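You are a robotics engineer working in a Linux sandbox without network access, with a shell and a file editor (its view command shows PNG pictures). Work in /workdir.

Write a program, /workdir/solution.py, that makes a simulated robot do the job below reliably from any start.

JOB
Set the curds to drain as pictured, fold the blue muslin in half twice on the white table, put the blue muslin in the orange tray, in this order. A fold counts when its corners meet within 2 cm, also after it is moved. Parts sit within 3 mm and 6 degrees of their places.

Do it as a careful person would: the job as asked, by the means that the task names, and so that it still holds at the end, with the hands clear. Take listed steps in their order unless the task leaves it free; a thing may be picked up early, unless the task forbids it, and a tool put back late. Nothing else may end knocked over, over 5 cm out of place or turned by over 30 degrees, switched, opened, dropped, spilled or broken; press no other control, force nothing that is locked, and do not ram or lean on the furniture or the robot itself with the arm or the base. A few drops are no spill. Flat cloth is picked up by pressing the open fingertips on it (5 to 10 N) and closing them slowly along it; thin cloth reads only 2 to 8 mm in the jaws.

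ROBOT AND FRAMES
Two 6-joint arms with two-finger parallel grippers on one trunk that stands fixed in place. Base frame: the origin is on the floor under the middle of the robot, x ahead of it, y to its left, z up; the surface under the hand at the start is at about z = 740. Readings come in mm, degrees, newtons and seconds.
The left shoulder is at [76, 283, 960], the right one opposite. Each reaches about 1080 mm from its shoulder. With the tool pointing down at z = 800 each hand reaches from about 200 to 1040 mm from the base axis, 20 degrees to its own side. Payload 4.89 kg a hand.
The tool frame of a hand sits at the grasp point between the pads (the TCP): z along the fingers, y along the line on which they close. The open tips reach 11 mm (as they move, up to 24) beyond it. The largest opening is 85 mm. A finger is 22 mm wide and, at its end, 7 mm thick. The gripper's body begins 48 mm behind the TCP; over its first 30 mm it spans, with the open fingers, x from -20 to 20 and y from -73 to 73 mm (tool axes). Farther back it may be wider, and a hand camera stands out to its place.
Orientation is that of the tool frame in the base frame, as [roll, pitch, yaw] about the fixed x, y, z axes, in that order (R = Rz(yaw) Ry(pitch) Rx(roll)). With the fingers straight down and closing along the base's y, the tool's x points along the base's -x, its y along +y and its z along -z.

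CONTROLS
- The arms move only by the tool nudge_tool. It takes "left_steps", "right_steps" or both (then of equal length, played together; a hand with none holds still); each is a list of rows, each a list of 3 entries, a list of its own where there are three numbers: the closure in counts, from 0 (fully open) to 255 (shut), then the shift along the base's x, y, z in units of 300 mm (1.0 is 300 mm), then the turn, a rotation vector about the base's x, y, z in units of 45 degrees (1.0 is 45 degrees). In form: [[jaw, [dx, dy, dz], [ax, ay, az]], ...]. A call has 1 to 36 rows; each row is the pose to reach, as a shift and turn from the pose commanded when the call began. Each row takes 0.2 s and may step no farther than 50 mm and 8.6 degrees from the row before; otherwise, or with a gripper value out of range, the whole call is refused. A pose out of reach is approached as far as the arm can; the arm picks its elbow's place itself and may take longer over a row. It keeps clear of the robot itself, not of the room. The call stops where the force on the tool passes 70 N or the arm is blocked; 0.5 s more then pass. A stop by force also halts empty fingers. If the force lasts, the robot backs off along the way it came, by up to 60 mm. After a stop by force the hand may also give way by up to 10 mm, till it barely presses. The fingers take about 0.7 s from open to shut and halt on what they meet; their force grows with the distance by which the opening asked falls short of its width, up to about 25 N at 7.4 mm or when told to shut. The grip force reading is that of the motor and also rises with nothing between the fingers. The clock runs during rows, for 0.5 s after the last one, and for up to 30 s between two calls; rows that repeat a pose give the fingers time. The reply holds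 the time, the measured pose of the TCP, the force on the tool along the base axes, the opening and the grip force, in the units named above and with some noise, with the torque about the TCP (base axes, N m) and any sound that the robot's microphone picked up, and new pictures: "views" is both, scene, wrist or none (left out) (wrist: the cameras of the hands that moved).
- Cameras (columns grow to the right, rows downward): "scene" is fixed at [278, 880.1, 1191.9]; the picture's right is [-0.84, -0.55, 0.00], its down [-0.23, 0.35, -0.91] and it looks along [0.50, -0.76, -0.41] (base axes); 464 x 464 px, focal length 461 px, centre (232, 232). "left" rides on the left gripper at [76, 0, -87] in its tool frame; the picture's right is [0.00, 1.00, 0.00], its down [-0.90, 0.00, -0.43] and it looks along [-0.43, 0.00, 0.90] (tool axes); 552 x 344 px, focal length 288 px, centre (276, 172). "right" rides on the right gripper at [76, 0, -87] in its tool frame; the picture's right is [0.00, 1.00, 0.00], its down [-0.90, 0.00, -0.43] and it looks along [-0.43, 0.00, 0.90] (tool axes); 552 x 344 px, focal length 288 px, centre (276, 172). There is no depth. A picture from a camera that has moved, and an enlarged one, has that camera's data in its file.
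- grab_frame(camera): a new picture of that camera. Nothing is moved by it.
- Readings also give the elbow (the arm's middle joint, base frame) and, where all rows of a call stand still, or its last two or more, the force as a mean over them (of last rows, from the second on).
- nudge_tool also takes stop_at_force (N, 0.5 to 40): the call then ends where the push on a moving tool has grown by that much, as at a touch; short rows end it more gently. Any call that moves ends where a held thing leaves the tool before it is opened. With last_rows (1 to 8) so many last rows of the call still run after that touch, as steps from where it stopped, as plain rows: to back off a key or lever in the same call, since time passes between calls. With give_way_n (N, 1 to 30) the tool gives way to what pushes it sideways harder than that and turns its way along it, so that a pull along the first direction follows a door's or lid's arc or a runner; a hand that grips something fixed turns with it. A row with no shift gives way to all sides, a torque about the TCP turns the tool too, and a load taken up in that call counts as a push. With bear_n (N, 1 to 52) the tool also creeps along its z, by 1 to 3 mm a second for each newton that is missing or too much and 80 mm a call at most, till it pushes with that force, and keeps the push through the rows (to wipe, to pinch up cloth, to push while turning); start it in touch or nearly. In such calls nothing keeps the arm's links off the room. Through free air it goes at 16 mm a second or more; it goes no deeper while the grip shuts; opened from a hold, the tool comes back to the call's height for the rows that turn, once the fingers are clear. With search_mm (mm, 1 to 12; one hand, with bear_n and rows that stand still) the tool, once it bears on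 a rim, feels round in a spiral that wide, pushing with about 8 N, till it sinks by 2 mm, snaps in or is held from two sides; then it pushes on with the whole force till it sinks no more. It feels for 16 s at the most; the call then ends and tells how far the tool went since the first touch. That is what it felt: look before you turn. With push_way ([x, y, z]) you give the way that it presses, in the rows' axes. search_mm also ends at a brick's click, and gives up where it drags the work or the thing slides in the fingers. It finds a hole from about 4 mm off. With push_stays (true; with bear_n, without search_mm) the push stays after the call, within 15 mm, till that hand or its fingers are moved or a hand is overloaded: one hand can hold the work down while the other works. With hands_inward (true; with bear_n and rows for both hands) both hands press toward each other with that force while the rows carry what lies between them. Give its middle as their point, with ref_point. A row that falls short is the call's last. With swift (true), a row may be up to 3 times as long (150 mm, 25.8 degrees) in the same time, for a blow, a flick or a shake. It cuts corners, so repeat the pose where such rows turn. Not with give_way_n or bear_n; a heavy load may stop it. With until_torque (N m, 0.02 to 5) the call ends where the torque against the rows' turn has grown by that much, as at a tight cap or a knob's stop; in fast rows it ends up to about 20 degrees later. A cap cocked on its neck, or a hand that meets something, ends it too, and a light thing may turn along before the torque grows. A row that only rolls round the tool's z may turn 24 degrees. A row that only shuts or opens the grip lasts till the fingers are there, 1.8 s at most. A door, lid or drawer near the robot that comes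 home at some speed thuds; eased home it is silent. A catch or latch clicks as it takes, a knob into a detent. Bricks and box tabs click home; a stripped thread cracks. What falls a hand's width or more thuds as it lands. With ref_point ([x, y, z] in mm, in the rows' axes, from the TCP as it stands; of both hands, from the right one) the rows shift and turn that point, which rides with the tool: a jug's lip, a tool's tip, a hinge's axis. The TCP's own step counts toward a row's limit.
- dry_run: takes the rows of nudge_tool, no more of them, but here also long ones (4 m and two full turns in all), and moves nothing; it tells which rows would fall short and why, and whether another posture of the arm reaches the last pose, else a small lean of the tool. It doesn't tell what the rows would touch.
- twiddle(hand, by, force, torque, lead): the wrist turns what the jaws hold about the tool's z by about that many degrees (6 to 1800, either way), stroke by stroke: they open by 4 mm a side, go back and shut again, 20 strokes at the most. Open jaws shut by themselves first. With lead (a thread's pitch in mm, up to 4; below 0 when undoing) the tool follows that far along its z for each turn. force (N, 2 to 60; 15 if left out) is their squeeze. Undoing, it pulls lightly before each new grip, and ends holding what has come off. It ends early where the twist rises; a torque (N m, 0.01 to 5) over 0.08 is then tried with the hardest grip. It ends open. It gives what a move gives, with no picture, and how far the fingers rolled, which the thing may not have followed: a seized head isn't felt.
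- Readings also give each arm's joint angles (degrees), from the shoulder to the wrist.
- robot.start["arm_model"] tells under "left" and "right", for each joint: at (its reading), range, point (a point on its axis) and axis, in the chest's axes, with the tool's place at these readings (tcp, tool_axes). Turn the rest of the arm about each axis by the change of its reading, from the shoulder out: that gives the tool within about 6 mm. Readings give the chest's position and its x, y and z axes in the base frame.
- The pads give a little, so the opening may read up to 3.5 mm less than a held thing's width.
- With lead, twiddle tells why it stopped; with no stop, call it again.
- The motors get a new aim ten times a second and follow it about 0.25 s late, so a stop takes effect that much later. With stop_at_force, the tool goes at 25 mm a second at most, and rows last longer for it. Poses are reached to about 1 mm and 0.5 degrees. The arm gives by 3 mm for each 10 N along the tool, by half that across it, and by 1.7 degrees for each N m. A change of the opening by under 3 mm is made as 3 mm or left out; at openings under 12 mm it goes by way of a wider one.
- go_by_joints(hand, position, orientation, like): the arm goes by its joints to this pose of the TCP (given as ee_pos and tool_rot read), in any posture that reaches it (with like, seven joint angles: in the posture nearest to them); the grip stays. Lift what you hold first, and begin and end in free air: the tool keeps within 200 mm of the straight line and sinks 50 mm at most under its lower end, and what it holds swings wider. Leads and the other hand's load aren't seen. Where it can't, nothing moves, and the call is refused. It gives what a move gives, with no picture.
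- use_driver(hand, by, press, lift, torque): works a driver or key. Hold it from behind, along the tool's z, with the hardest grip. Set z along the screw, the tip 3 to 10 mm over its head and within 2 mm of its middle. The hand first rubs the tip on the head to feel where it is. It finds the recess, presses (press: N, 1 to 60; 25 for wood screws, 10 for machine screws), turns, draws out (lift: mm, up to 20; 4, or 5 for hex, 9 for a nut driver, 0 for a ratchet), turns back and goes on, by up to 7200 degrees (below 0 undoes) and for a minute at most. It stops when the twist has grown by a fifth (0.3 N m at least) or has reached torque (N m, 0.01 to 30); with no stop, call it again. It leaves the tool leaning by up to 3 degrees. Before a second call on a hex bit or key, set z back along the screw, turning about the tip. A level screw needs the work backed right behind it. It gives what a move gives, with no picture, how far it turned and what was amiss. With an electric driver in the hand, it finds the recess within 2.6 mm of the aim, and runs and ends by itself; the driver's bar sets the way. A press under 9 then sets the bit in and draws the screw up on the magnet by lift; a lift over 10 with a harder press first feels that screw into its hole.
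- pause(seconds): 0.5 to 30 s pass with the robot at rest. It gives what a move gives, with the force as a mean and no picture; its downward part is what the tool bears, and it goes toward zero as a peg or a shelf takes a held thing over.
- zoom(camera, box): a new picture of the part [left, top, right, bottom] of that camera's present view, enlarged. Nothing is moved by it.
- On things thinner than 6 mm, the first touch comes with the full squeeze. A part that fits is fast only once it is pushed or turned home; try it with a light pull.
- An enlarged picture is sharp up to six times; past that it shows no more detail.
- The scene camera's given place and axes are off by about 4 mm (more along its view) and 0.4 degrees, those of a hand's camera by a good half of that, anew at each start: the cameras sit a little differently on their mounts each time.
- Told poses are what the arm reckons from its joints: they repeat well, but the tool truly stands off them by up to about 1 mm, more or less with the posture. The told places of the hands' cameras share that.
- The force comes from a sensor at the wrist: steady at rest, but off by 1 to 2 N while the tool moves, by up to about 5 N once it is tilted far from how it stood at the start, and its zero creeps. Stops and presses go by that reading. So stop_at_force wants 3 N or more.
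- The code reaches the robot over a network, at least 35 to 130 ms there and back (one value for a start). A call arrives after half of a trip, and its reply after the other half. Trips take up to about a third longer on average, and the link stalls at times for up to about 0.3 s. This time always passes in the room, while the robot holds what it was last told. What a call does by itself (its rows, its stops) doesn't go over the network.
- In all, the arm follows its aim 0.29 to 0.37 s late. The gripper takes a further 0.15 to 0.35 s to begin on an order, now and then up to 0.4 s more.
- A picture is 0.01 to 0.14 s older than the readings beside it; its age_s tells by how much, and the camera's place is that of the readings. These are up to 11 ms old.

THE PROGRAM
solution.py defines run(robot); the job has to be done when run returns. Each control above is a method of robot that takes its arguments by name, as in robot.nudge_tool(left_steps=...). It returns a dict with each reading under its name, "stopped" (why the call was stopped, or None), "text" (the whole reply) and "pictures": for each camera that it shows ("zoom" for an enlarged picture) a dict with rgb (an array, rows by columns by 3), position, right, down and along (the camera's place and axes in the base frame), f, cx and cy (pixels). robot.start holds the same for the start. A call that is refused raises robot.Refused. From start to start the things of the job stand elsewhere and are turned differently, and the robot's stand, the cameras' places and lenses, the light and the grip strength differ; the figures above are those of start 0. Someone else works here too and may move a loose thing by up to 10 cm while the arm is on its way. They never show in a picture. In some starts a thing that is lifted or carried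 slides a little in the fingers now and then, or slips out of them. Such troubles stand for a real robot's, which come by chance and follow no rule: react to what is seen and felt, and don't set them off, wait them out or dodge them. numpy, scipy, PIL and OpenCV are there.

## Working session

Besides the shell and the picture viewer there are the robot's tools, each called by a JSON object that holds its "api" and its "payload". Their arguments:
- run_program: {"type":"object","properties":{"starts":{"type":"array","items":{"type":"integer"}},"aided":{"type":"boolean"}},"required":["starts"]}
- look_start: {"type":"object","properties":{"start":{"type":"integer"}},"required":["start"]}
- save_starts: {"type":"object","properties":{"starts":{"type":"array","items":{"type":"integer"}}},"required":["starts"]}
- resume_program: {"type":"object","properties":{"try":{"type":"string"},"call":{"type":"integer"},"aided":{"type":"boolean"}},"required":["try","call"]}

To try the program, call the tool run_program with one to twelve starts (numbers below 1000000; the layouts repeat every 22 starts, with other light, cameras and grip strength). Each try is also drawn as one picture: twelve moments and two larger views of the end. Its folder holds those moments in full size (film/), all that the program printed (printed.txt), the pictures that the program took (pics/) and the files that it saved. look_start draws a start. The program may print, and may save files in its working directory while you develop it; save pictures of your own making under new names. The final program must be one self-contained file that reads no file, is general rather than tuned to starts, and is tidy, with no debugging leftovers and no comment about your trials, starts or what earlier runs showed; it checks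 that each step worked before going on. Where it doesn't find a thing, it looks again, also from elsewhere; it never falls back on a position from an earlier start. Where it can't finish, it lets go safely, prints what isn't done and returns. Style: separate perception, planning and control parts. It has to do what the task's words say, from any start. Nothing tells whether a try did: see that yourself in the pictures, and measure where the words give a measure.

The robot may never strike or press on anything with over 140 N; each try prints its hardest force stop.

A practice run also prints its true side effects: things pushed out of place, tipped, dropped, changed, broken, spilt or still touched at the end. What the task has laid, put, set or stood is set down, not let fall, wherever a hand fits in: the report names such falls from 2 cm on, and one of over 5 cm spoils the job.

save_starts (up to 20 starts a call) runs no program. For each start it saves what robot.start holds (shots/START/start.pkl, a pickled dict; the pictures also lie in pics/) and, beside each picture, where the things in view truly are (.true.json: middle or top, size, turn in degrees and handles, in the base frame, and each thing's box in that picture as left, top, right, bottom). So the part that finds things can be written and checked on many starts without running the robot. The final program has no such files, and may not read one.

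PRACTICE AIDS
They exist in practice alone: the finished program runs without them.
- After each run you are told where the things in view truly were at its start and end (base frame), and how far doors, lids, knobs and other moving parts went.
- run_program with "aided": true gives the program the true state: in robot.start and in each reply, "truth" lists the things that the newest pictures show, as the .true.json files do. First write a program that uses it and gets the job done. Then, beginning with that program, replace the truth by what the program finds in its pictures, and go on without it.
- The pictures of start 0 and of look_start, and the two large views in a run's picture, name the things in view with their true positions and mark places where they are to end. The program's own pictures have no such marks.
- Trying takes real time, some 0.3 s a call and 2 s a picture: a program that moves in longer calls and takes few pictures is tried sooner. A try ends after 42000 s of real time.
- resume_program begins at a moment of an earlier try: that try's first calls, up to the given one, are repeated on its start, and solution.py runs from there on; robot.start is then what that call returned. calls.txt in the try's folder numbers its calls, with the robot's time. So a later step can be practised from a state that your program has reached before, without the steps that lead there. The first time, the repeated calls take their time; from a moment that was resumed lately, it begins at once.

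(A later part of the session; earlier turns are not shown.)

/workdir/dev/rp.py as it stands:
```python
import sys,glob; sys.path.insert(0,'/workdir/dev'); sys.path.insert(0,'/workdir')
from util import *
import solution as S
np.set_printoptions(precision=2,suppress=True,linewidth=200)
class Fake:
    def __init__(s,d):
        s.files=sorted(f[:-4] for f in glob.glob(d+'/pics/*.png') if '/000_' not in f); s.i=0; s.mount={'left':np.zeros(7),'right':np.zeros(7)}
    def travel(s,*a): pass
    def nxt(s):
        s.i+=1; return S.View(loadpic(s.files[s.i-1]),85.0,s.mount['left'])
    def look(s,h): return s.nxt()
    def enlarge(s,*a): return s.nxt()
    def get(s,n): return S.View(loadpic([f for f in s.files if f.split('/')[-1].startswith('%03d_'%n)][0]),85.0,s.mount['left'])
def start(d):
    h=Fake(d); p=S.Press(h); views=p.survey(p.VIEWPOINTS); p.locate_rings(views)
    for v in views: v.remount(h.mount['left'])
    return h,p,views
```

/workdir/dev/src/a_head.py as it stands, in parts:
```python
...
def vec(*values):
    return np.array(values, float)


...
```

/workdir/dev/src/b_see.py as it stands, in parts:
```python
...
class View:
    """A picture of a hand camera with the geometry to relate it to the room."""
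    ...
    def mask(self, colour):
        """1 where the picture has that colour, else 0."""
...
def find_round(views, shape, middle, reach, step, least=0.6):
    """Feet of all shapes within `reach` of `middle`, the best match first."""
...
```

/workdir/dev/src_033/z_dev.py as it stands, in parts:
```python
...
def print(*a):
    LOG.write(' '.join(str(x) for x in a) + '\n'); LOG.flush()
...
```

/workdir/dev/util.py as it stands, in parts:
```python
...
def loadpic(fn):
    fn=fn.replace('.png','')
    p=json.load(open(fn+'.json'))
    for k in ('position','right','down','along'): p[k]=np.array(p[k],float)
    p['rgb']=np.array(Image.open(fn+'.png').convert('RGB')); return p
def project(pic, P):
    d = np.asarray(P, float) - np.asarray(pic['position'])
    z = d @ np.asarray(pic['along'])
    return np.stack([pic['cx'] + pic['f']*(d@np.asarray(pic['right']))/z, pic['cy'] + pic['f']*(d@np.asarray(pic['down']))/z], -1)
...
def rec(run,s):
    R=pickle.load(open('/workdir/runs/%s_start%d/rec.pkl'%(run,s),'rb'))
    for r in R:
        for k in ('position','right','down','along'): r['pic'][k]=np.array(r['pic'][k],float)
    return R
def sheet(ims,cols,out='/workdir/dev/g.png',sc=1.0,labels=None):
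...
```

{"api": "run_program", "payload": {"starts": [0,1,2,3,4,5,6,7,8,9,10,11], "aided": true}}

```text
start 0: the program ran to its end; ended at 189 s after 106 calls; force stops 0; side effects: none; picture: runs/038_start0/film.png
truly, at the start (base frame, mm): green curd mould middle [851.0, 190.0, 770.0], turned -96.0 degrees; stemmed follower middle [787.0, 323.0, 770.0], turned -85.0 degrees; ring weight middle [772.0, 421.0, 750.0], turned -90.0 degrees; yellow curd mould middle [937.0, 199.0, 770.0], turned -91.0 degrees; stemmed follower middle [772.0, 215.0, 770.0], turned -78.0 degrees; ring weight middle [865.0, 404.0, 750.0], turned -60.0 degrees; red curd mould middle [652.0, 107.0, 770.0], turned -90.0 degrees; stemmed follower middle [888.0, 331.0, 770.0], turned -89.0 degrees; ring weight middle [954.0, 401.0, 750.0], turned -82.0 degrees; pressing bar middle [679.0, 297.0, 746.0], turned -73.0 degrees; blue muslin middle [836.0, -121.0, 740.0], its own corners [[681.0, 38.0, 741.0], [678.0, -265.0, 741.0], [982.0, -273.0, 741.0], [984.0, 29.0, 742.0]], 100% lying open; white table top [950.0, -70.0, 740.0], turned -90.0 degrees; cloth tray top [800.0, -436.0, 744.0], turned -72.0 degrees; orange tray middle [800.0, -436.0, 755.0], turned -72.0 degrees
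truly, at the end (base frame, mm): green curd mould middle [760.0, 105.0, 778.0], turned -91.0 degrees; stemmed follower middle [787.0, 323.0, 770.0], turned -85.0 degrees; ring weight middle [772.0, 421.0, 750.0], turned -90.0 degrees; yellow curd mould middle [849.0, 126.0, 790.0], turned -78.0 degrees; stemmed follower middle [772.0, 215.0, 770.0], turned -78.0 degrees; ring weight middle [865.0, 404.0, 750.0], turned -60.0 degrees; red curd mould middle [922.0, -9.0, 769.0], turned -148.0 degrees; stemmed follower middle [888.0, 331.0, 770.0], turned -89.0 degrees; ring weight middle [954.0, 401.0, 750.0], turned -82.0 degrees; pressing bar middle [679.0, 297.0, 746.0], turned -73.0 degrees; blue muslin middle [836.0, -121.0, 740.0], its own corners [[693.0, 34.0, 744.0], [678.0, -264.0, 741.0], [982.0, -273.0, 741.0], [982.0, 29.0, 742.0]], 100% lying open; white table top [950.0, -70.0, 740.0], turned -90.0 degrees; cloth tray top [800.0, -436.0, 744.0], turned -72.0 degrees; leaflet middle [1096.0, 175.0, 873.0], turned -92.0 degrees; orange tray middle [800.0, -436.0, 755.0], turned -72.0 degrees

start 1: the program ran to its end; ended at 350 s after 200 calls; force stops 0; side effects: none; picture: runs/038_start1/film.png
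truly, at the start (base frame, mm): green curd mould middle [849.0, 198.0, 770.0], turned -85.0 degrees; stemmed follower middle [720.0, 286.0, 770.0], turned -89.0 degrees; ring weight middle [759.0, 383.0, 750.0], turned -80.0 degrees; yellow curd mould middle [942.0, 202.0, 770.0], turned -111.0 degrees; stemmed follower middle [790.0, 273.0, 770.0], turned -89.0 degrees; ring weight middle [845.0, 362.0, 750.0], turned -90.0 degrees; red curd mould middle [758.0, 185.0, 770.0], turned -64.0 degrees; stemmed follower middle [916.0, 291.0, 770.0], turned -80.0 degrees; ring weight middle [954.0, 367.0, 750.0], turned -109.0 degrees; pressing bar middle [657.0, 266.0, 746.0], turned -92.0 degrees; blue muslin middle [836.0, -121.0, 740.0], its own corners [[681.0, 38.0, 741.0], [678.0, -265.0, 741.0], [982.0, -273.0, 741.0], [984.0, 29.0, 742.0]], 100% lying open; white table top [950.0, -70.0, 740.0], turned -90.0 degrees; cloth tray top [919.0, -432.0, 744.0], turned -94.0 degrees
truly, at the end (base frame, mm): green curd mould middle [759.0, 105.0, 778.0], turned -85.0 degrees; stemmed follower middle [704.0, 265.0, 756.0], turned 137.0 degrees; ring weight middle [759.0, 383.0, 750.0], turned -80.0 degrees; yellow curd mould middle [845.0, 105.0, 778.0], turned -111.0 degrees; stemmed follower middle [846.0, 126.0, 838.0], turned -83.0 degrees; ring weight middle [845.0, 362.0, 750.0], turned -90.0 degrees; red curd mould middle [931.0, 105.0, 778.0], turned -24.0 degrees; stemmed follower middle [930.0, 105.0, 822.0], turned -62.0 degrees; ring weight middle [954.0, 367.0, 750.0], turned -109.0 degrees; pressing bar middle [657.0, 266.0, 746.0], turned -92.0 degrees; blue muslin middle [836.0, -121.0, 740.0], its own corners [[681.0, 38.0, 741.0], [678.0, -265.0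, 741.0], [982.0, -273.0, 741.0], [984.0, 29.0, 742.0]], 100% lying open; white table top [950.0, -70.0, 740.0], turned -90.0 degrees; cloth tray top [919.0, -432.0, 744.0], turned -94.0 degrees; orange tray middle [919.0, -432.0, 755.0], turned -94.0 degrees

start 2: the program ran to its end; ended at 526 s after 316 calls; force stops 0; side effects: none; picture: runs/038_start2/film.png
truly, at the start (base frame, mm): green curd mould middle [851.0, 185.0, 770.0], turned -101.0 degrees; stemmed follower middle [767.0, 240.0, 770.0], turned -111.0 degrees; ring weight middle [766.0, 361.0, 750.0], turned -80.0 degrees; yellow curd mould middle [939.0, 213.0, 770.0], turned -82.0 degrees; stemmed follower middle [842.0, 299.0, 770.0], turned -86.0 degrees; ring weight middle [844.0, 393.0, 750.0], turned -66.0 degrees; red curd mould middle [676.0, 99.0, 770.0], turned -75.0 degrees; stemmed follower middle [952.0, 295.0, 770.0], turned -97.0 degrees; ring weight middle [936.0, 370.0, 750.0], turned -78.0 degrees; pressing bar middle [689.0, 309.0, 746.0], turned -84.0 degrees; blue muslin middle [836.0, -121.0, 740.0], its own corners [[681.0, 38.0, 741.0], [678.0, -265.0, 741.0], [982.0, -273.0, 741.0], [984.0, 29.0, 742.0]], 100% lying open; white table top [950.0, -70.0, 740.0], turned -90.0 degrees; cloth tray top [947.0, -468.0, 744.0], turned -124.0 degrees
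truly, at the end (base frame, mm): green curd mould middle [759.0, 104.0, 778.0], turned -102.0 degrees; stemmed follower middle [846.0, 104.0, 822.0], turned -114.0 degrees; ring weight middle [772.0, 171.0, 750.0], turned 93.0 degrees; yellow curd mould middle [845.0, 105.0, 778.0], turned -82.0 degrees; stemmed follower middle [759.0, 105.0, 822.0], turned -85.0 degrees; red curd mould middle [931.0, 105.0, 778.0], turned -73.0 degrees; stemmed follower middle [931.0, 105.0, 822.0], turned -103.0 degrees; ring weight middle [854.0, 155.0, 760.0], turned -134.0 degrees; pressing bar middle [845.0, 103.0, 817.0], turned 0.0 degrees; blue muslin middle [836.0, -121.0, 740.0], its own corners [[681.0, 38.0, 741.0], [678.0, -265.0, 741.0], [982.0, -273.0, 741.0], [984.0, 29.0, 742.0]], 100% lying open; white table top [950.0, -70.0, 740.0], turned -90.0 degrees; cloth tray top [947.0, -468.0, 744.0], turned -124.0 degrees; leaflet middle [1123.0, 135.0, 873.0], turned -83.0 degrees; orange tray middle [947.0, -468.0, 755.0], turned -124.0 degrees

start 3: the program ran to its end; ended at 210 s after 112 calls; force stops 0; side effects: none; picture: runs/038_start3/film.png
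truly, at the start (base frame, mm): green curd mould middle [847.0, 181.0, 770.0], turned -78.0 degrees; stemmed follower middle [749.0, 284.0, 770.0], turned -84.0 degrees; ring weight middle [766.0, 387.0, 750.0], turned -63.0 degrees; yellow curd mould middle [938.0, 202.0, 770.0], turned -104.0 degrees; stemmed follower middle [874.0, 311.0, 770.0], turned -86.0 degrees; ring weight middle [855.0, 408.0, 750.0], turned -119.0 degrees; red curd mould middle [752.0, 192.0, 770.0], turned -90.0 degrees; stemmed follower middle [1021.0, 283.0, 770.0], turned -80.0 degrees; ring weight middle [956.0, 383.0, 750.0], turned -77.0 degrees; pressing bar middle [682.0, 245.0, 746.0], turned -85.0 degrees; blue muslin middle [836.0, -121.0, 740.0], its own corners [[681.0, 38.0, 741.0], [678.0, -265.0, 741.0], [982.0, -273.0, 741.0], [984.0, 29.0, 742.0]], 100% lying open; white table top [950.0, -70.0, 740.0], turned -90.0 degrees; cloth tray top [867.0, -447.0, 744.0], turned -114.0 degrees; old wedge middle [717.0, 764.0, 752.0], turned 10.0 degrees; mustard portion middle [600.0, 765.0, 752.0], turned -90.0 degrees
truly, at the end (base frame, mm): green curd mould middle [803.0, 170.0, 774.0], turned -62.0 degrees; stemmed follower middle [749.0, 284.0, 770.0], turned -84.0 degrees; ring weight middle [766.0, 387.0, 750.0], turned -63.0 degrees; yellow curd mould middle [769.0, -166.0, 769.0], turned 53.0 degrees; ring weight middle [855.0, 408.0, 750.0], turned -119.0 degrees; red curd mould middle [895.0, 138.0, 786.0], turned -148.0 degrees; stemmed follower middle [1021.0, 283.0, 770.0], turned -80.0 degrees; ring weight middle [956.0, 383.0, 750.0], turned -77.0 degrees; pressing bar middle [682.0, 245.0, 746.0], turned -85.0 degrees; blue muslin middle [836.0, -121.0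, 740.0], its own corners [[681.0, 38.0, 741.0], [678.0, -265.0, 741.0], [982.0, -273.0, 741.0], [984.0, 29.0, 742.0]], 100% lying open; white table top [950.0, -70.0, 740.0], turned -90.0 degrees; cloth tray top [867.0, -447.0, 744.0], turned -114.0 degrees; leaflet middle [1113.0, -7.0, 873.0], turned -86.0 degrees; orange tray middle [867.0, -447.0, 755.0], turned -114.0 degrees

start 4: the program ran to its end; ended at 345 s after 197 calls; force stops 0; side effects: none; picture: runs/038_start4/film.png
truly, at the start (base frame, mm): green curd mould middle [850.0, 182.0, 770.0], turned -93.0 degrees; stemmed follower middle [752.0, 331.0, 770.0], turned -62.0 degrees; ring weight middle [841.0, 433.0, 750.0], turned -109.0 degrees; yellow curd mould middle [941.0, 187.0, 770.0], turned -105.0 degrees; stemmed follower middle [855.0, 262.0, 770.0], turned -91.0 degrees; ring weight middle [864.0, 361.0, 750.0], turned -74.0 degrees; red curd mould middle [765.0, 194.0, 770.0], turned -88.0 degrees; stemmed follower middle [945.0, 280.0, 770.0], turned -70.0 degrees; ring weight middle [970.0, 400.0, 750.0], turned -108.0 degrees; pressing bar middle [661.0, 228.0, 746.0], turned -76.0 degrees; blue muslin middle [836.0, -121.0, 740.0], its own corners [[681.0, 38.0, 741.0], [678.0, -265.0, 741.0], [982.0, -273.0, 741.0], [984.0, 30.0, 742.0]], 100% lying open; white table top [950.0, -70.0, 740.0], turned -90.0 degrees; cloth tray top [872.0, -462.0, 744.0], turned -65.0 degrees
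truly, at the end (base frame, mm): green curd mould middle [759.0, 105.0, 778.0], turned -93.0 degrees; stemmed follower middle [760.0, 105.0, 822.0], turned -52.0 degrees; ring weight middle [841.0, 433.0, 750.0], turned -109.0 degrees; yellow curd mould middle [845.0, 105.0, 778.0], turned -105.0 degrees; stemmed follower middle [828.0, 307.0, 756.0], turned -148.0 degrees; ring weight middle [864.0, 361.0, 750.0], turned -74.0 degrees; red curd mould middle [931.0, 105.0, 778.0], turned -58.0 degrees; stemmed follower middle [919.0, 320.0, 756.0], turned 10.0 degrees; ring weight middle [970.0, 400.0, 750.0], turned -108.0 degrees; pressing bar middle [661.0, 228.0, 746.0], turned -76.0 degrees; blue muslin middle [836.0, -121.0, 740.0], its own corners [[681.0, 38.0, 741.0], [678.0, -265.0, 741.0], [982.0, -273.0, 741.0], [984.0, 30.0, 742.0]], 100% lying open; white table top [950.0, -70.0, 740.0], turned -90.0 degrees; cloth tray top [872.0, -462.0, 744.0], turned -65.0 degrees; orange tray middle [872.0, -462.0, 755.0], turned -65.0 degrees; leaflet middle [1101.0, 139.0, 873.0], turned -91.0 degrees

start 5: the program ran to its end; ended at 297 s after 193 calls; force stops 0; side effects: none; picture: runs/038_start5/film.png
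truly, at the start (base frame, mm): green curd mould middle [851.0, 174.0, 770.0], turned -85.0 degrees; stemmed follower middle [766.0, 305.0, 770.0], turned -88.0 degrees; ring weight middle [817.0, 431.0, 750.0], turned -87.0 degrees; yellow curd mould middle [956.0, 181.0, 770.0], turned -68.0 degrees; stemmed follower middle [853.0, 277.0, 770.0], turned -88.0 degrees; ring weight middle [877.0, 357.0, 750.0], turned -95.0 degrees; red curd mould middle [756.0, 189.0, 770.0], turned -116.0 degrees; stemmed follower middle [937.0, 280.0, 770.0], turned -80.0 degrees; ring weight middle [957.0, 356.0, 750.0], turned -86.0 degrees; pressing bar middle [651.0, 303.0, 746.0], turned -95.0 degrees; blue muslin middle [836.0, -121.0, 740.0], its own corners [[681.0, 38.0, 741.0], [678.0, -265.0, 741.0], [982.0, -273.0, 741.0], [984.0, 29.0, 742.0]], 100% lying open; white table top [950.0, -70.0, 740.0], turned -90.0 degrees; cloth tray top [883.0, -441.0, 744.0], turned -122.0 degrees; orange tray middle [883.0, -441.0, 755.0], turned -122.0 degrees
truly, at the end (base frame, mm): green curd mould middle [759.0, 105.0, 778.0], turned -85.0 degrees; stemmed follower middle [759.0, 105.0, 822.0], turned -88.0 degrees; ring weight middle [817.0, 431.0, 750.0], turned -87.0 degrees; yellow curd mould middle [844.0, 105.0, 778.0], turned -68.0 degrees; stemmed follower middle [844.0, 105.0, 822.0], turned -88.0 degrees; ring weight middle [877.0, 357.0, 750.0], turned -95.0 degrees; red curd mould middle [930.0, 105.0, 778.0], turned -86.0 degrees; stemmed follower middle [930.0, 105.0, 822.0], turned -80.0 degrees; ring weight middle [957.0, 356.0, 750.0], turned -86.0 degrees; pressing bar middle [841.0, 172.0, 746.0], turned -175.0 degrees; blue muslin middle [836.0,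 -121.0, 740.0], its own corners [[681.0, 38.0, 741.0], [678.0, -265.0, 741.0], [982.0, -273.0, 741.0], [984.0, 29.0, 742.0]], 100% lying open; white table top [950.0, -70.0, 740.0], turned -90.0 degrees; cloth tray top [883.0, -441.0, 744.0], turned -122.0 degrees; leaflet middle [1123.0, 143.0, 873.0], turned -90.0 degrees; orange tray middle [883.0, -441.0, 755.0], turned -122.0 degrees

start 6: the program ran to its end; ended at 250 s after 135 calls; force stops 0; side effects: none; picture: runs/038_start6/film.png
truly, at the start (base frame, mm): green curd mould middle [840.0, 195.0, 770.0], turned -87.0 degrees; stemmed follower middle [778.0, 302.0, 770.0], turned -106.0 degrees; ring weight middle [783.0, 402.0, 750.0], turned -92.0 degrees; yellow curd mould middle [949.0, 184.0, 770.0], turned -100.0 degrees; stemmed follower middle [878.0, 339.0, 770.0], turned -91.0 degrees; ring weight middle [867.0, 416.0, 750.0], turned -71.0 degrees; red curd mould middle [761.0, 195.0, 770.0], turned -80.0 degrees; stemmed follower middle [938.0, 259.0, 770.0], turned -90.0 degrees; ring weight middle [962.0, 377.0, 750.0], turned -114.0 degrees; pressing bar middle [661.0, 225.0, 746.0], turned -87.0 degrees; blue muslin middle [836.0, -121.0, 740.0], its own corners [[681.0, 38.0, 741.0], [678.0, -265.0, 741.0], [982.0, -273.0, 741.0], [984.0, 29.0, 742.0]], 100% lying open; white table top [950.0, -70.0, 740.0], turned -90.0 degrees; cloth tray top [820.0, -440.0, 744.0], turned -105.0 degrees; mustard portion middle [600.0, 765.0, 752.0], turned -90.0 degrees
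truly, at the end (base frame, mm): green curd mould middle [804.0, 163.0, 775.0], turned -114.0 degrees; stemmed follower middle [778.0, 302.0, 770.0], turned -106.0 degrees; ring weight middle [783.0, 402.0, 750.0], turned -92.0 degrees; yellow curd mould middle [844.0, 104.0, 778.0], turned -148.0 degrees; stemmed follower middle [878.0, 339.0, 770.0], turned -91.0 degrees; ring weight middle [867.0, 416.0, 750.0], turned -71.0 degrees; red curd mould middle [895.0, 137.0, 786.0], turned -132.0 degrees; stemmed follower middle [938.0, 259.0, 770.0], turned -90.0 degrees; ring weight middle [962.0, 377.0, 750.0], turned -114.0 degrees; pressing bar middle [661.0, 225.0, 746.0], turned -87.0 degrees; blue muslin middle [836.0, -121.0, 740.0], its own corners [[681.0, 38.0, 741.0], [678.0, -265.0, 741.0], [982.0, -273.0, 741.0], [984.0, 29.0, 742.0]], 100% lying open; white table top [950.0, -70.0, 740.0], turned -90.0 degrees; cloth tray top [820.0, -440.0, 744.0], turned -105.0 degrees; leaflet middle [1117.0, 188.0, 873.0], turned -94.0 degrees; orange tray middle [820.0, -440.0, 755.0], turned -105.0 degrees

start 7: the program ran to its end; ended at 388 s after 223 calls; force stops 0; side effects: none; picture: runs/038_start7/film.png
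truly, at the start (base frame, mm): green curd mould middle [847.0, 216.0, 770.0], turned -88.0 degrees; stemmed follower middle [755.0, 280.0, 770.0], turned -100.0 degrees; ring weight middle [864.0, 441.0, 750.0], turned -77.0 degrees; yellow curd mould middle [936.0, 212.0, 770.0], turned -105.0 degrees; stemmed follower middle [857.0, 341.0, 770.0], turned -81.0 degrees; ring weight middle [756.0, 361.0, 750.0], turned -81.0 degrees; red curd mould middle [660.0, 95.0, 770.0], turned -75.0 degrees; stemmed follower middle [1011.0, 325.0, 770.0], turned -99.0 degrees; ring weight middle [921.0, 378.0, 750.0], turned -90.0 degrees; pressing bar middle [686.0, 258.0, 746.0], turned -93.0 degrees; blue muslin middle [836.0, -121.0, 740.0], its own corners [[681.0, 38.0, 741.0], [678.0, -265.0, 741.0], [982.0, -273.0, 741.0], [984.0, 29.0, 742.0]], 100% lying open; white table top [950.0, -70.0, 740.0], turned -90.0 degrees; cloth tray top [937.0, -432.0, 744.0], turned -76.0 degrees
truly, at the end (base frame, mm): green curd mould middle [759.0, 104.0, 778.0], turned -77.0 degrees; stemmed follower middle [837.0, 125.0, 838.0], turned -102.0 degrees; ring weight middle [864.0, 441.0, 750.0], turned -77.0 degrees; yellow curd mould middle [845.0, 105.0, 778.0], turned -105.0 degrees; stemmed follower middle [840.0, 392.0, 756.0], turned 124.0 degrees; ring weight middle [756.0, 361.0, 750.0], turned -81.0 degrees; red curd mould middle [931.0, 105.0, 778.0], turned -76.0 degrees; stemmed follower middle [1035.0, 264.0, 756.0], turned 2.0 degrees; ring weight middle [921.0, 378.0, 750.0], turned -90.0 degrees; pressing bar middle [686.0, 258.0, 746.0], turned -93.0 degrees; blue muslin middle [836.0, -121.0, 740.0], its own corners [[681.0, 38.0, 741.0], [678.0, -265.0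, 741.0], [982.0, -273.0, 741.0], [984.0, 29.0, 742.0]], 100% lying open; white table top [950.0, -70.0, 740.0], turned -90.0 degrees; cloth tray top [937.0, -432.0, 744.0], turned -76.0 degrees; orange tray middle [937.0, -432.0, 755.0], turned -76.0 degrees

start 8: the program ran to its end; ended at 439 s after 270 calls; force stops 0; side effects: none; picture: runs/038_start8/film.png
truly, at the start (base frame, mm): green curd mould middle [840.0, 215.0, 770.0], turned -90.0 degrees; stemmed follower middle [771.0, 309.0, 770.0], turned -79.0 degrees; ring weight middle [791.0, 405.0, 750.0], turned -107.0 degrees; yellow curd mould middle [938.0, 185.0, 770.0], turned -110.0 degrees; stemmed follower middle [854.0, 304.0, 770.0], turned -89.0 degrees; ring weight middle [855.0, 388.0, 750.0], turned -91.0 degrees; red curd mould middle [752.0, 208.0, 770.0], turned -106.0 degrees; stemmed follower middle [962.0, 296.0, 770.0], turned -91.0 degrees; ring weight middle [929.0, 385.0, 750.0], turned -115.0 degrees; pressing bar middle [666.0, 274.0, 746.0], turned -93.0 degrees; blue muslin middle [836.0, -121.0, 740.0], its own corners [[681.0, 38.0, 741.0], [678.0, -265.0, 741.0], [982.0, -273.0, 741.0], [984.0, 29.0, 742.0]], 100% lying open; white table top [950.0, -70.0, 740.0], turned -90.0 degrees; cloth tray top [786.0, -426.0, 744.0], turned -103.0 degrees; old wedge middle [717.0, 764.0, 752.0], turned 10.0 degrees
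truly, at the end (base frame, mm): green curd mould middle [759.0, 104.0, 778.0], turned -90.0 degrees; stemmed follower middle [758.0, 104.0, 822.0], turned -80.0 degrees; ring weight middle [791.0, 405.0, 750.0], turned -107.0 degrees; yellow curd mould middle [845.0, 105.0, 778.0], turned -110.0 degrees; stemmed follower middle [845.0, 104.0, 822.0], turned -88.0 degrees; ring weight middle [620.0, 116.0, 750.0], turned -13.0 degrees; red curd mould middle [931.0, 104.0, 778.0], turned -106.0 degrees; stemmed follower middle [932.0, 103.0, 822.0], turned -90.0 degrees; pressing bar middle [846.0, 103.0, 817.0], turned 180.0 degrees; blue muslin middle [836.0, -121.0, 740.0], its own corners [[681.0, 38.0, 741.0], [678.0, -265.0, 741.0], [982.0, -273.0, 741.0], [984.0, 29.0, 742.0]], 100% lying open; white table top [950.0, -70.0, 740.0], turned -90.0 degrees; cloth tray top [786.0, -426.0, 744.0], turned -103.0 degrees; orange tray middle [786.0, -426.0, 755.0], turned -103.0 degrees

start 9: the program ran to its end; ended at 561 s after 323 calls; force stops 0; side effects: none; picture: runs/038_start9/film.png
truly, at the start (base frame, mm): green curd mould middle [847.0, 211.0, 770.0], turned -101.0 degrees; stemmed follower middle [758.0, 229.0, 770.0], turned -94.0 degrees; ring weight middle [883.0, 439.0, 750.0], turned -85.0 degrees; yellow curd mould middle [959.0, 184.0, 770.0], turned -78.0 degrees; stemmed follower middle [819.0, 326.0, 770.0], turned -100.0 degrees; ring weight middle [807.0, 405.0, 750.0], turned -82.0 degrees; red curd mould middle [663.0, 91.0, 770.0], turned -89.0 degrees; stemmed follower middle [960.0, 285.0, 770.0], turned -85.0 degrees; ring weight middle [920.0, 363.0, 750.0], turned -70.0 degrees; pressing bar middle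 [657.0, 274.0, 746.0], turned -100.0 degrees; blue muslin middle [836.0, -121.0, 740.0], its own corners [[681.0, 38.0, 741.0], [678.0, -265.0, 741.0], [982.0, -273.0, 741.0], [984.0, 29.0, 742.0]], 100% lying open; white table top [950.0, -70.0, 740.0], turned -90.0 degrees; cloth tray top [873.0, -448.0, 744.0], turned -76.0 degrees; mustard portion middle [600.0, 765.0, 752.0], turned -90.0 degrees
truly, at the end (base frame, mm): green curd mould middle [759.0, 104.0, 778.0], turned -104.0 degrees; stemmed follower middle [845.0, 105.0, 822.0], turned -93.0 degrees; ring weight middle [883.0, 439.0, 750.0], turned -85.0 degrees; yellow curd mould middle [845.0, 105.0, 778.0], turned -77.0 degrees; stemmed follower middle [760.0, 104.0, 822.0], turned -99.0 degrees; ring weight middle [807.0, 405.0, 750.0], turned -82.0 degrees; red curd mould middle [931.0, 104.0, 778.0], turned -89.0 degrees; stemmed follower middle [931.0, 104.0, 822.0], turned -86.0 degrees; ring weight middle [760.0, 105.0, 833.0], turned 170.0 degrees; pressing bar middle [845.0, 103.0, 817.0], turned -180.0 degrees; blue muslin middle [836.0, -121.0, 740.0], its own corners [[681.0, 38.0, 741.0], [678.0, -265.0, 741.0], [982.0, -273.0, 741.0], [984.0, 29.0, 742.0]], 100% lying open; white table top [950.0, -70.0, 740.0], turned -90.0 degrees; cloth tray top [873.0, -448.0, 744.0], turned -76.0 degrees; orange tray middle [873.0, -448.0, 755.0], turned -76.0 degrees; leaflet middle [1154.0, 117.0, 873.0], turned -85.0 degrees

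start 10: the program ran to its end; ended at 292 s after 177 calls; force stops 0; side effects: none; picture: runs/038_start10/film.png
truly, at the start (base frame, mm): green curd mould middle [854.0, 186.0, 770.0], turned -90.0 degrees; stemmed follower middle [781.0, 291.0, 770.0], turned -109.0 degrees; ring weight middle [848.0, 442.0, 750.0], turned -80.0 degrees; yellow curd mould middle [950.0, 187.0, 770.0], turned -105.0 degrees; stemmed follower middle [861.0, 289.0, 770.0], turned -99.0 degrees; ring weight middle [783.0, 366.0, 750.0], turned -81.0 degrees; red curd mould middle [755.0, 205.0, 770.0], turned -89.0 degrees; stemmed follower middle [955.0, 281.0, 770.0], turned -83.0 degrees; ring weight middle [957.0, 375.0, 750.0], turned -82.0 degrees; pressing bar middle [634.0, 242.0, 746.0], turned -91.0 degrees; blue muslin middle [836.0, -121.0, 740.0], its own corners [[681.0, 38.0, 741.0], [678.0, -265.0, 741.0], [982.0, -273.0, 741.0], [984.0, 29.0, 742.0]], 100% lying open; white table top [950.0, -70.0, 740.0], turned -90.0 degrees; cloth tray top [800.0, -442.0, 744.0], turned -120.0 degrees
truly, at the end (base frame, mm): green curd mould middle [759.0, 105.0, 778.0], turned -90.0 degrees; stemmed follower middle [705.0, 315.0, 756.0], turned 161.0 degrees; ring weight middle [848.0, 442.0, 750.0], turned -80.0 degrees; yellow curd mould middle [845.0, 105.0, 778.0], turned -105.0 degrees; stemmed follower middle [850.0, 294.0, 756.0], turned 90.0 degrees; ring weight middle [783.0, 366.0, 750.0], turned -81.0 degrees; red curd mould middle [931.0, 106.0, 778.0], turned -87.0 degrees; stemmed follower middle [932.0, 107.0, 822.0], turned -69.0 degrees; ring weight middle [957.0, 375.0, 750.0], turned -82.0 degrees; pressing bar middle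 [634.0, 242.0, 746.0], turned -91.0 degrees; blue muslin middle [836.0, -121.0, 740.0], its own corners [[681.0, 38.0, 741.0], [678.0, -265.0, 741.0], [982.0, -273.0, 741.0], [984.0, 29.0, 742.0]], 100% lying open; white table top [950.0, -70.0, 740.0], turned -90.0 degrees; cloth tray top [800.0, -442.0, 744.0], turned -120.0 degrees; orange tray middle [800.0, -442.0, 755.0], turned -120.0 degrees

start 11: the program ran to its end; ended at 442 s after 270 calls; force stops 0; side effects: none; picture: runs/038_start11/film.png
truly, at the start (base frame, mm): green curd mould middle [847.0, 177.0, 770.0], turned -102.0 degrees; stemmed follower middle [771.0, 298.0, 770.0], turned -83.0 degrees; ring weight middle [823.0, 436.0, 750.0], turned -67.0 degrees; yellow curd mould middle [931.0, 188.0, 770.0], turned -95.0 degrees; stemmed follower middle [854.0, 266.0, 770.0], turned -86.0 degrees; ring weight middle [760.0, 368.0, 750.0], turned -81.0 degrees; red curd mould middle [752.0, 218.0, 770.0], turned -98.0 degrees; stemmed follower middle [957.0, 306.0, 770.0], turned -71.0 degrees; ring weight middle [950.0, 411.0, 750.0], turned -82.0 degrees; pressing bar middle [665.0, 287.0, 746.0], turned -103.0 degrees; blue muslin middle [836.0, -121.0, 740.0], its own corners [[681.0, 38.0, 741.0], [678.0, -265.0, 741.0], [982.0, -273.0, 741.0], [984.0, 29.0, 742.0]], 100% lying open; white table top [950.0, -70.0, 740.0], turned -90.0 degrees; cloth tray top [846.0, -437.0, 744.0], turned -125.0 degrees
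truly, at the end (base frame, mm): green curd mould middle [759.0, 105.0, 778.0], turned -103.0 degrees; stemmed follower middle [845.0, 105.0, 822.0], turned -83.0 degrees; ring weight middle [823.0, 436.0, 750.0], turned -67.0 degrees; yellow curd mould middle [845.0, 105.0, 778.0], turned -95.0 degrees; stemmed follower middle [931.0, 105.0, 822.0], turned -85.0 degrees; ring weight middle [760.0, 368.0, 750.0], turned -81.0 degrees; red curd mould middle [931.0, 105.0, 778.0], turned -98.0 degrees; stemmed follower middle [759.0, 105.0, 822.0], turned -72.0 degrees; ring weight middle [950.0, 411.0, 750.0], turned -82.0 degrees; pressing bar middle [819.0, 170.0, 746.0], turned -177.0 degrees; blue muslin middle [836.0, -121.0, 740.0], its own corners [[681.0, 38.0, 741.0], [678.0, -265.0, 741.0], [982.0, -273.0, 741.0], [984.0, 29.0, 742.0]], 100% lying open; white table top [950.0, -70.0, 740.0], turned -90.0 degrees; cloth tray top [846.0, -437.0, 744.0], turned -125.0 degrees; orange tray middle [846.0, -437.0, 755.0], turned -125.0 degrees; leaflet middle [1141.0, 137.0, 873.0], turned -101.0 degrees
```

```bash
cd /workdir; for s in 0 1 2 3 4 5 6 7 8 9 10 11; do echo "== $s"; grep -E '^(DROP|OUTCOME|Traceback|Not done)' runs/038_start$s/log.txt | cut -c1-170 | paste - - | sed 's/OUTCOME//; s/DROP//'; done
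```

```text
== 0
 green mould 23 9.0 [762.2 113.9 776. ]	 green mould call 45 home [[760.0, 105.0, 778.0]] ok
 yellow mould 21 25.0 [842.7 130.3 776. ]	 yellow mould call 68  [([849.0, 126.0, 790.0], -78.0, 0)] BAD
 red mould 20 80.0 [867.3  55.6 824. ]	 red mould call 97  [([922.0, -9.0, 769.0], -148.0, 90)] BAD
Not done: setting the curds to drain; study over.	
== 1
 follower 22 6.0 [929.3 111.6 824. ]	 follower call 93 home [[720.0, 286.0, 770.0], [790.0, 273.0, 770.0], [930.0, 105.0, 822.0]] ok
 follower 12 88.0 [817.1 189.1 793.2]	 follower call 116  [[720.0, 286.0, 770.0], [844.0, 183.0, 770.0], [930.0, 105.0, 822.0]] ok
 follower 14 32.0 [844.3 137.4 824. ]	 follower call 139  [[720.0, 286.0, 770.0], [849.0, 180.0, 770.0], [930.0, 105.0, 822.0]] ok
 follower 18 19.0 [845.6 123.9 824. ]	 follower call 162  [([846.0, 126.0, 838.0], -83.0, 0)] BAD
 follower 21 23.0 [753.6 127.7 824. ]	 follower call 191  [([704.0, 265.0, 756.0], 137.0, 109)] BAD
Not done: setting the curds to drain; study over.	
== 2
 weight 12 73.0 [933.7 178.  824.8]	 weight call 157  [[766.0, 361.0, 750.0], [844.0, 393.0, 750.0], [932.0, 170.0, 750.0]] ok
 weight 0 65.0 [932.1 169.9 831.5]	 weight call 180  [[766.0, 361.0, 750.0], [844.0, 393.0, 750.0], [929.0, 171.0, 750.0]] ok
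 weight 19 14.0 [930.4 118.9 868. ]	 weight call 203  [[766.0, 361.0, 750.0], [844.0, 393.0, 750.0], [996.0, 152.0, 750.0]] ok
 weight 19 17.0 [944.5 115.1 868. ]	 weight call 226  [([981.0, 245.0, 750.0], 105.0, 180)] BAD
 weight 17 67.0 [859.8 170.7 837.9]	 weight call 255  [([854.0, 155.0, 760.0], -134.0, 33)] BAD
 weight 14 49.0 [761.9 153.6 865. ]	 weight call 284  [[766.0, 362.0, 750.0], [844.0, 393.0, 750.0], [854.0, 155.0, 760.0]] ok
 weight 5 73.0 [772.4 177.  827.6]	 weight call 307  [([772.0, 171.0, 750.0], 93.0, 180)] BAD
== 3
 green mould 14 49.0 [796.3 136.6 786. ]	 green mould call 45  [([803.0, 170.0, 774.0], -62.0, 10)] BAD
 yellow mould 19 45.0 [864.8 144.8 776. ]	 yellow mould call 74  [([865.0, 163.0, 779.0], -109.0, 27)] BAD
 red mould 22 38.0 [916.2 139.6 776. ]	 red mould call 103  [([895.0, 138.0, 786.0], -148.0, 21)] BAD
Not done: setting the curds to drain; study over.	
== 4
 follower 16 83.0 [906.2 183.3 794.8]	 follower call 93  [[752.0, 331.0, 770.0], [886.0, 203.0, 770.0], [945.0, 280.0, 770.0]] ok
 follower 9 67.0 [903.3 165.5 824. ]	 follower call 116  [[752.0, 331.0, 770.0], [902.0, 183.0, 770.0], [945.0, 280.0, 770.0]] ok
 follower 13 38.0 [918.2 139.9 824. ]	 follower call 139  [([837.0, 318.0, 756.0], 172.0, 109)] BAD
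 follower 13 53.0 [861.4 154.6 824. ]	 follower call 168  [([828.0, 307.0, 756.0], -148.0, 109), ([919.0, 320.0, 756.0], 10.0, 109)] BAD
 follower 19 8.0 [757.9 111.6 824. ]	 follower call 197 home [[760.0, 105.0, 822.0], [828.0, 307.0, 756.0], [919.0, 320.0, 756.0]] ok
Not done: setting the curds to drain; study over.	
== 5
 bar 23 24.0 [837.  128.1 868. ]	 bar call 160  [[652.0, 303.0, 746.0]] ok
 bar 19 61.0 [840.4 166.2 825.4]	 bar call 184  [([841.0, 172.0, 746.0], -175.0, 180)] BAD
Not done: setting the curds to drain; study over.	
== 6
 green mould 11 48.0 [803.4 123.5 776. ]	 green mould call 45  [[838.0, 178.0, 770.0]] ok
 green mould 17 32.0 [782.3 126.1 798.8]	 green mould call 68  [([789.0, 147.0, 785.0], -92.0, 24)] BAD
 yellow mould 21 36.0 [845.1 141.  776. ]	 yellow mould call 97  [([855.0, 131.0, 790.0], -127.0, 0)] BAD
 red mould 22 43.0 [907.5 140.6 776. ]	 red mould call 126  [([895.0, 137.0, 786.0], -132.0, 22)] BAD
Not done: setting the curds to drain; study over.	
== 7
 follower 18 38.0 [951.3 137.1 824. ]	 follower call 110  [([1035.0, 264.0, 756.0], 2.0, 109)] BAD
 follower 22 34.0 [837.7 137.5 824. ]	 follower call 139  [([837.0, 125.0, 838.0], -102.0, 0)] BAD
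 follower 12 61.0 [778.2 162.4 824. ]	 follower call 168  [[837.0, 125.0, 838.0], [778.0, 214.0, 770.0], [1035.0, 264.0, 756.0]] ok
 follower 17 32.0 [764.8 136.4 824. ]	 follower call 191  [[837.0, 125.0, 838.0], [776.0, 259.0, 770.0], [1035.0, 264.0, 756.0]] ok
 follower 14 36.0 [766.3 139.6 824. ]	 follower call 214  [([840.0, 392.0, 756.0], 124.0, 109)] BAD
Not done: setting the curds to drain; study over.	
== 8
 weight 15 49.0 [930.4 153.8 864.4]	 weight call 157  [([909.0, 167.0, 750.0], 73.0, 180)] BAD
 weight 19 18.0 [858.4 117.6 868. ]	 weight call 186  [([1038.0, 726.0, 761.0], 81.0, 90)] BAD
 weight 16 68.0 [764.5 172.7 836.2]	 weight call 215  [[791.0, 405.0, 750.0], [764.0, 175.0, 750.0], [1038.0, 726.0, 761.0]] ok
 weight 20 12.0 [759.9 116.4 868. ]	 weight call 238  [[791.0, 405.0, 750.0], [688.0, 153.0, 750.0], [1038.0, 726.0, 761.0]] ok
 weight 7 61.0 [708.2 138.5 839. ]	 weight call 261  [([620.0, 116.0, 750.0], -13.0, 180)] BAD
== 9
 weight 11 81.0 [924.4 186.4 817.1]	 weight call 157  [[883.0, 439.0, 750.0], [807.0, 405.0, 750.0], [951.0, 201.0, 750.0]] ok
 weight 20 16.0 [934.  122.2 868. ]	 weight call 180  [([981.0, 198.0, 750.0], 150.0, 180)] BAD
 weight 12 85.0 [882.4 182.2 823. ]	 weight call 209  [([885.0, 188.0, 750.0], 144.0, 180)] BAD
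 weight 21 37.0 [761.4 142.1 868. ]	 weight call 238  [[883.0, 439.0, 750.0], [807.0, 405.0, 750.0], [753.0, 187.0, 750.0]] ok
 weight 21 10.0 [758.  115.9 868. ]	 weight call 261  [[883.0, 439.0, 750.0], [807.0, 405.0, 750.0], [752.0, 176.0, 750.0]] ok
 weight 8 47.0 [754.1 152.7 866.4]	 weight call 284  [[883.0, 439.0, 750.0], [807.0, 405.0, 750.0], [726.0, 313.0, 750.0]] ok
 weight 14 59.0 [745.  163.2 863.6]	 weight call 307  [[883.0, 439.0, 750.0], [807.0, 405.0, 750.0], [744.0, 202.0, 750.0]] ok
== 10
 follower 23 12.0 [932.3 117.3 824. ]	 follower call 93 home [[781.0, 291.0, 770.0], [861.0, 289.0, 770.0], [932.0, 107.0, 822.0]] ok
 follower 16 35.0 [850.7 139.4 824. ]	 follower call 116  [([850.0, 294.0, 756.0], 90.0, 109)] BAD
 follower 11 72.0 [771.2 175.4 821.6]	 follower call 145  [[724.0, 176.0, 770.0], [850.0, 294.0, 756.0], [932.0, 107.0, 822.0]] ok
 follower 18 20.0 [750.6 122.5 824. ]	 follower call 168  [([705.0, 315.0, 756.0], 161.0, 109)] BAD
Not done: setting the curds to drain; study over.	
== 11
 bar 21 66.0 [822.5 166.8 820.6]	 bar call 144  [[819.0, 170.0, 746.0]] ok
Not done: setting the curds to drain; a bar could not be put in its place.	
```

```bash
cd /workdir; awk '/^DROP/{f=1} f' runs/038_start11/log.txt | grep -v -E '^(KEEP|   CLOTH)' | cut -c1-190 | grep -v '^#' | head -50; echo; awk '/^DROP/{f=1} f' runs/038_start5/log.txt | grep -v -E '^(KEEP|   CLOTH)' | cut -c1-190 | grep -v '^#' | head -20
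```

```text
DROP bar 21 66.0 [822.5 166.8 820.6]
   T pressing bar [819, 170, 746] -177.0 tilt 0
Mishap the bar is not in the fingers
OUTCOME bar call 144  [[819.0, 170.0, 746.0]] ok
Mishap the bar is not where it was
Mishap the bar is not where it was
Mishap the bar is not where it was
Trying again: the bar is not where it was
Trying again: the bar is not where it was
Trying again: the bar is not where it was
Trying again: the bar is not where it was
Trying again: the bar is not where it was
Trying again: the bar is not where it was
Not done: setting the curds to drain; a bar could not be put in its place.

DROP bar 23 24.0 [837.  128.1 868. ]
Mishap the bar is not in the fingers
OUTCOME bar call 160  [[652.0, 303.0, 746.0]] ok
PART Part(kind='bar', foot=array([823., 207., 740.]), direction=26.359767704402337) Grasp(pick_yaw=np.float64(26.359767704402337), place_yaw=np.float64(0.12254538318994601), lean=np.float64(
   T pressing bar [823, 207, 746] -154.0 tilt 180
HELD bar [ 1.5 -1.6  0. ] 0.54
DROP bar 19 61.0 [840.4 166.2 825.4]
   T pressing bar [841, 172, 746] -175.0 tilt 180
Mishap the bar is not in the fingers
OUTCOME bar call 184  [([841.0, 172.0, 746.0], -175.0, 180)] BAD
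Not done: setting the curds to drain; study over.
```

```bash
cd /workdir/dev; python3 - <<'EOF'
from util import *
ims=[];lab=[]
for s in (0,3,6,1,4,7,10,2):
    R=rec('038',s); n=0
    for i,r in enumerate(R):
        if r['tag']=='near' and R[i-1]['tag']=='near' and R[i-2]['tag']=='survey':
            t=r['more'][0]
            if t['tilt']==180: continue
            u,v=project(r['pic'],np.array(t['centre'])).astype(int); im=np.pad(r['pic']['rgb'],((100,100),(100,100),(0,0)))
            ims.append(im[v:v+200,u:u+200]); lab.append('%d:%d t%d z%d'%(s,i,t['tilt'],t['centre'][2]))
sheet(ims,7,labels=lab)
EOF
```

```text
(no output)
```

View /workdir/dev/g.png

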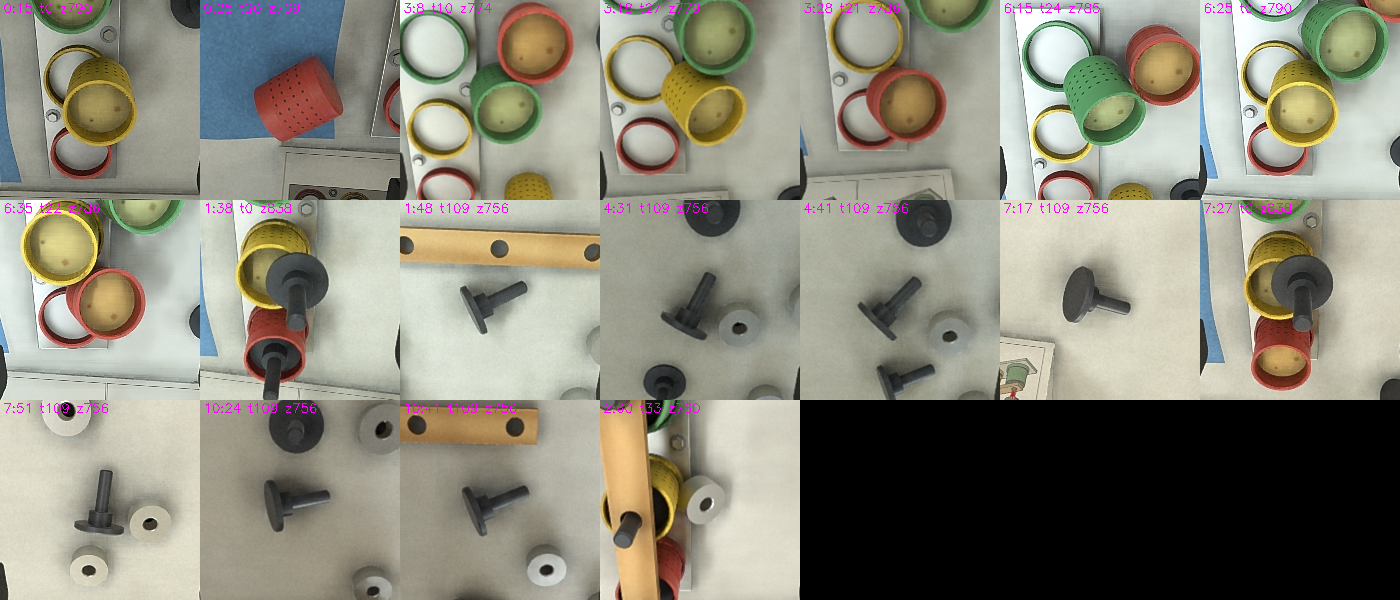

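```bash
cd /workdir/dev; ls ../runs/038_start11/pics | grep png | tail -22 | tr '\n' ' '; cat > d9.py <<'EOF'
from rp import *
R=rec('038',11); mount=R[-1]['mount']['left']
fs=sorted(glob.glob('/workdir/runs/038_start11/pics/*.png'))
c=S.vec(819,170,740); ims=[]
for f in fs[-16:]:
    p=loadpic(f)
    if p['position'][2]<1060:
        v=S.View(p,85.0,mount); print(f[-12:],p['position'],[(a[:2],round(b,2)) for a,b in S.find_round([v],S.BAR_HOLE,c,106,1.5,0.2)] if 'left' in f else '')
        ims.append(p['rgb']); 
        if 'left' in f: ims.append((np.dstack([v.mask('wood'),v.mask('hole'),v.mask('yellow')])*255).astype(np.uint8))
sheet(ims[:6],3,sc=0.8)
EOF
python3 d9.py
```

```text
262_left.png 264_left.png 266_left.png 268_left.png 271_left.png 273_left.png 275_left.png 277_left.png 279_left.png 281_left.png 283_left.png 285_left.png 288_left.png 290_left.png 292_left.png 294_left.png 296_left.png 298_left.png 301_left.png 303_left.png 305_left.png 307_left.png 275_left.png [ 760.1  190.2 1020.3] [(array([818., 169.]), np.float64(1.0)), (array([905. , 173.5]), np.float64(1.0)), (array([827. , 104.5]), np.float64(0.8))]
290_left.png [718.4 164.1 994.3] [(array([833. ,  98.5]), np.float64(1.0)), (array([819.5, 169. ]), np.float64(1.0)), (array([905. , 173.5]), np.float64(1.0)), (array([831.5, 127. ]), np.float64(0.83))]
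292_left.png [ 722.8  104.5 1018.2] [(array([828.5, 104.5]), np.float64(1.0)), (array([819.5, 169. ]), np.float64(1.0)), (array([905. , 173.5]), np.float64(1.0))]
294_left.png [ 759.   190.7 1019.5] [(array([819.5, 169. ]), np.float64(1.0)), (array([905. , 173.5]), np.float64(1.0)), (array([827., 103.]), np.float64(0.78))]
```

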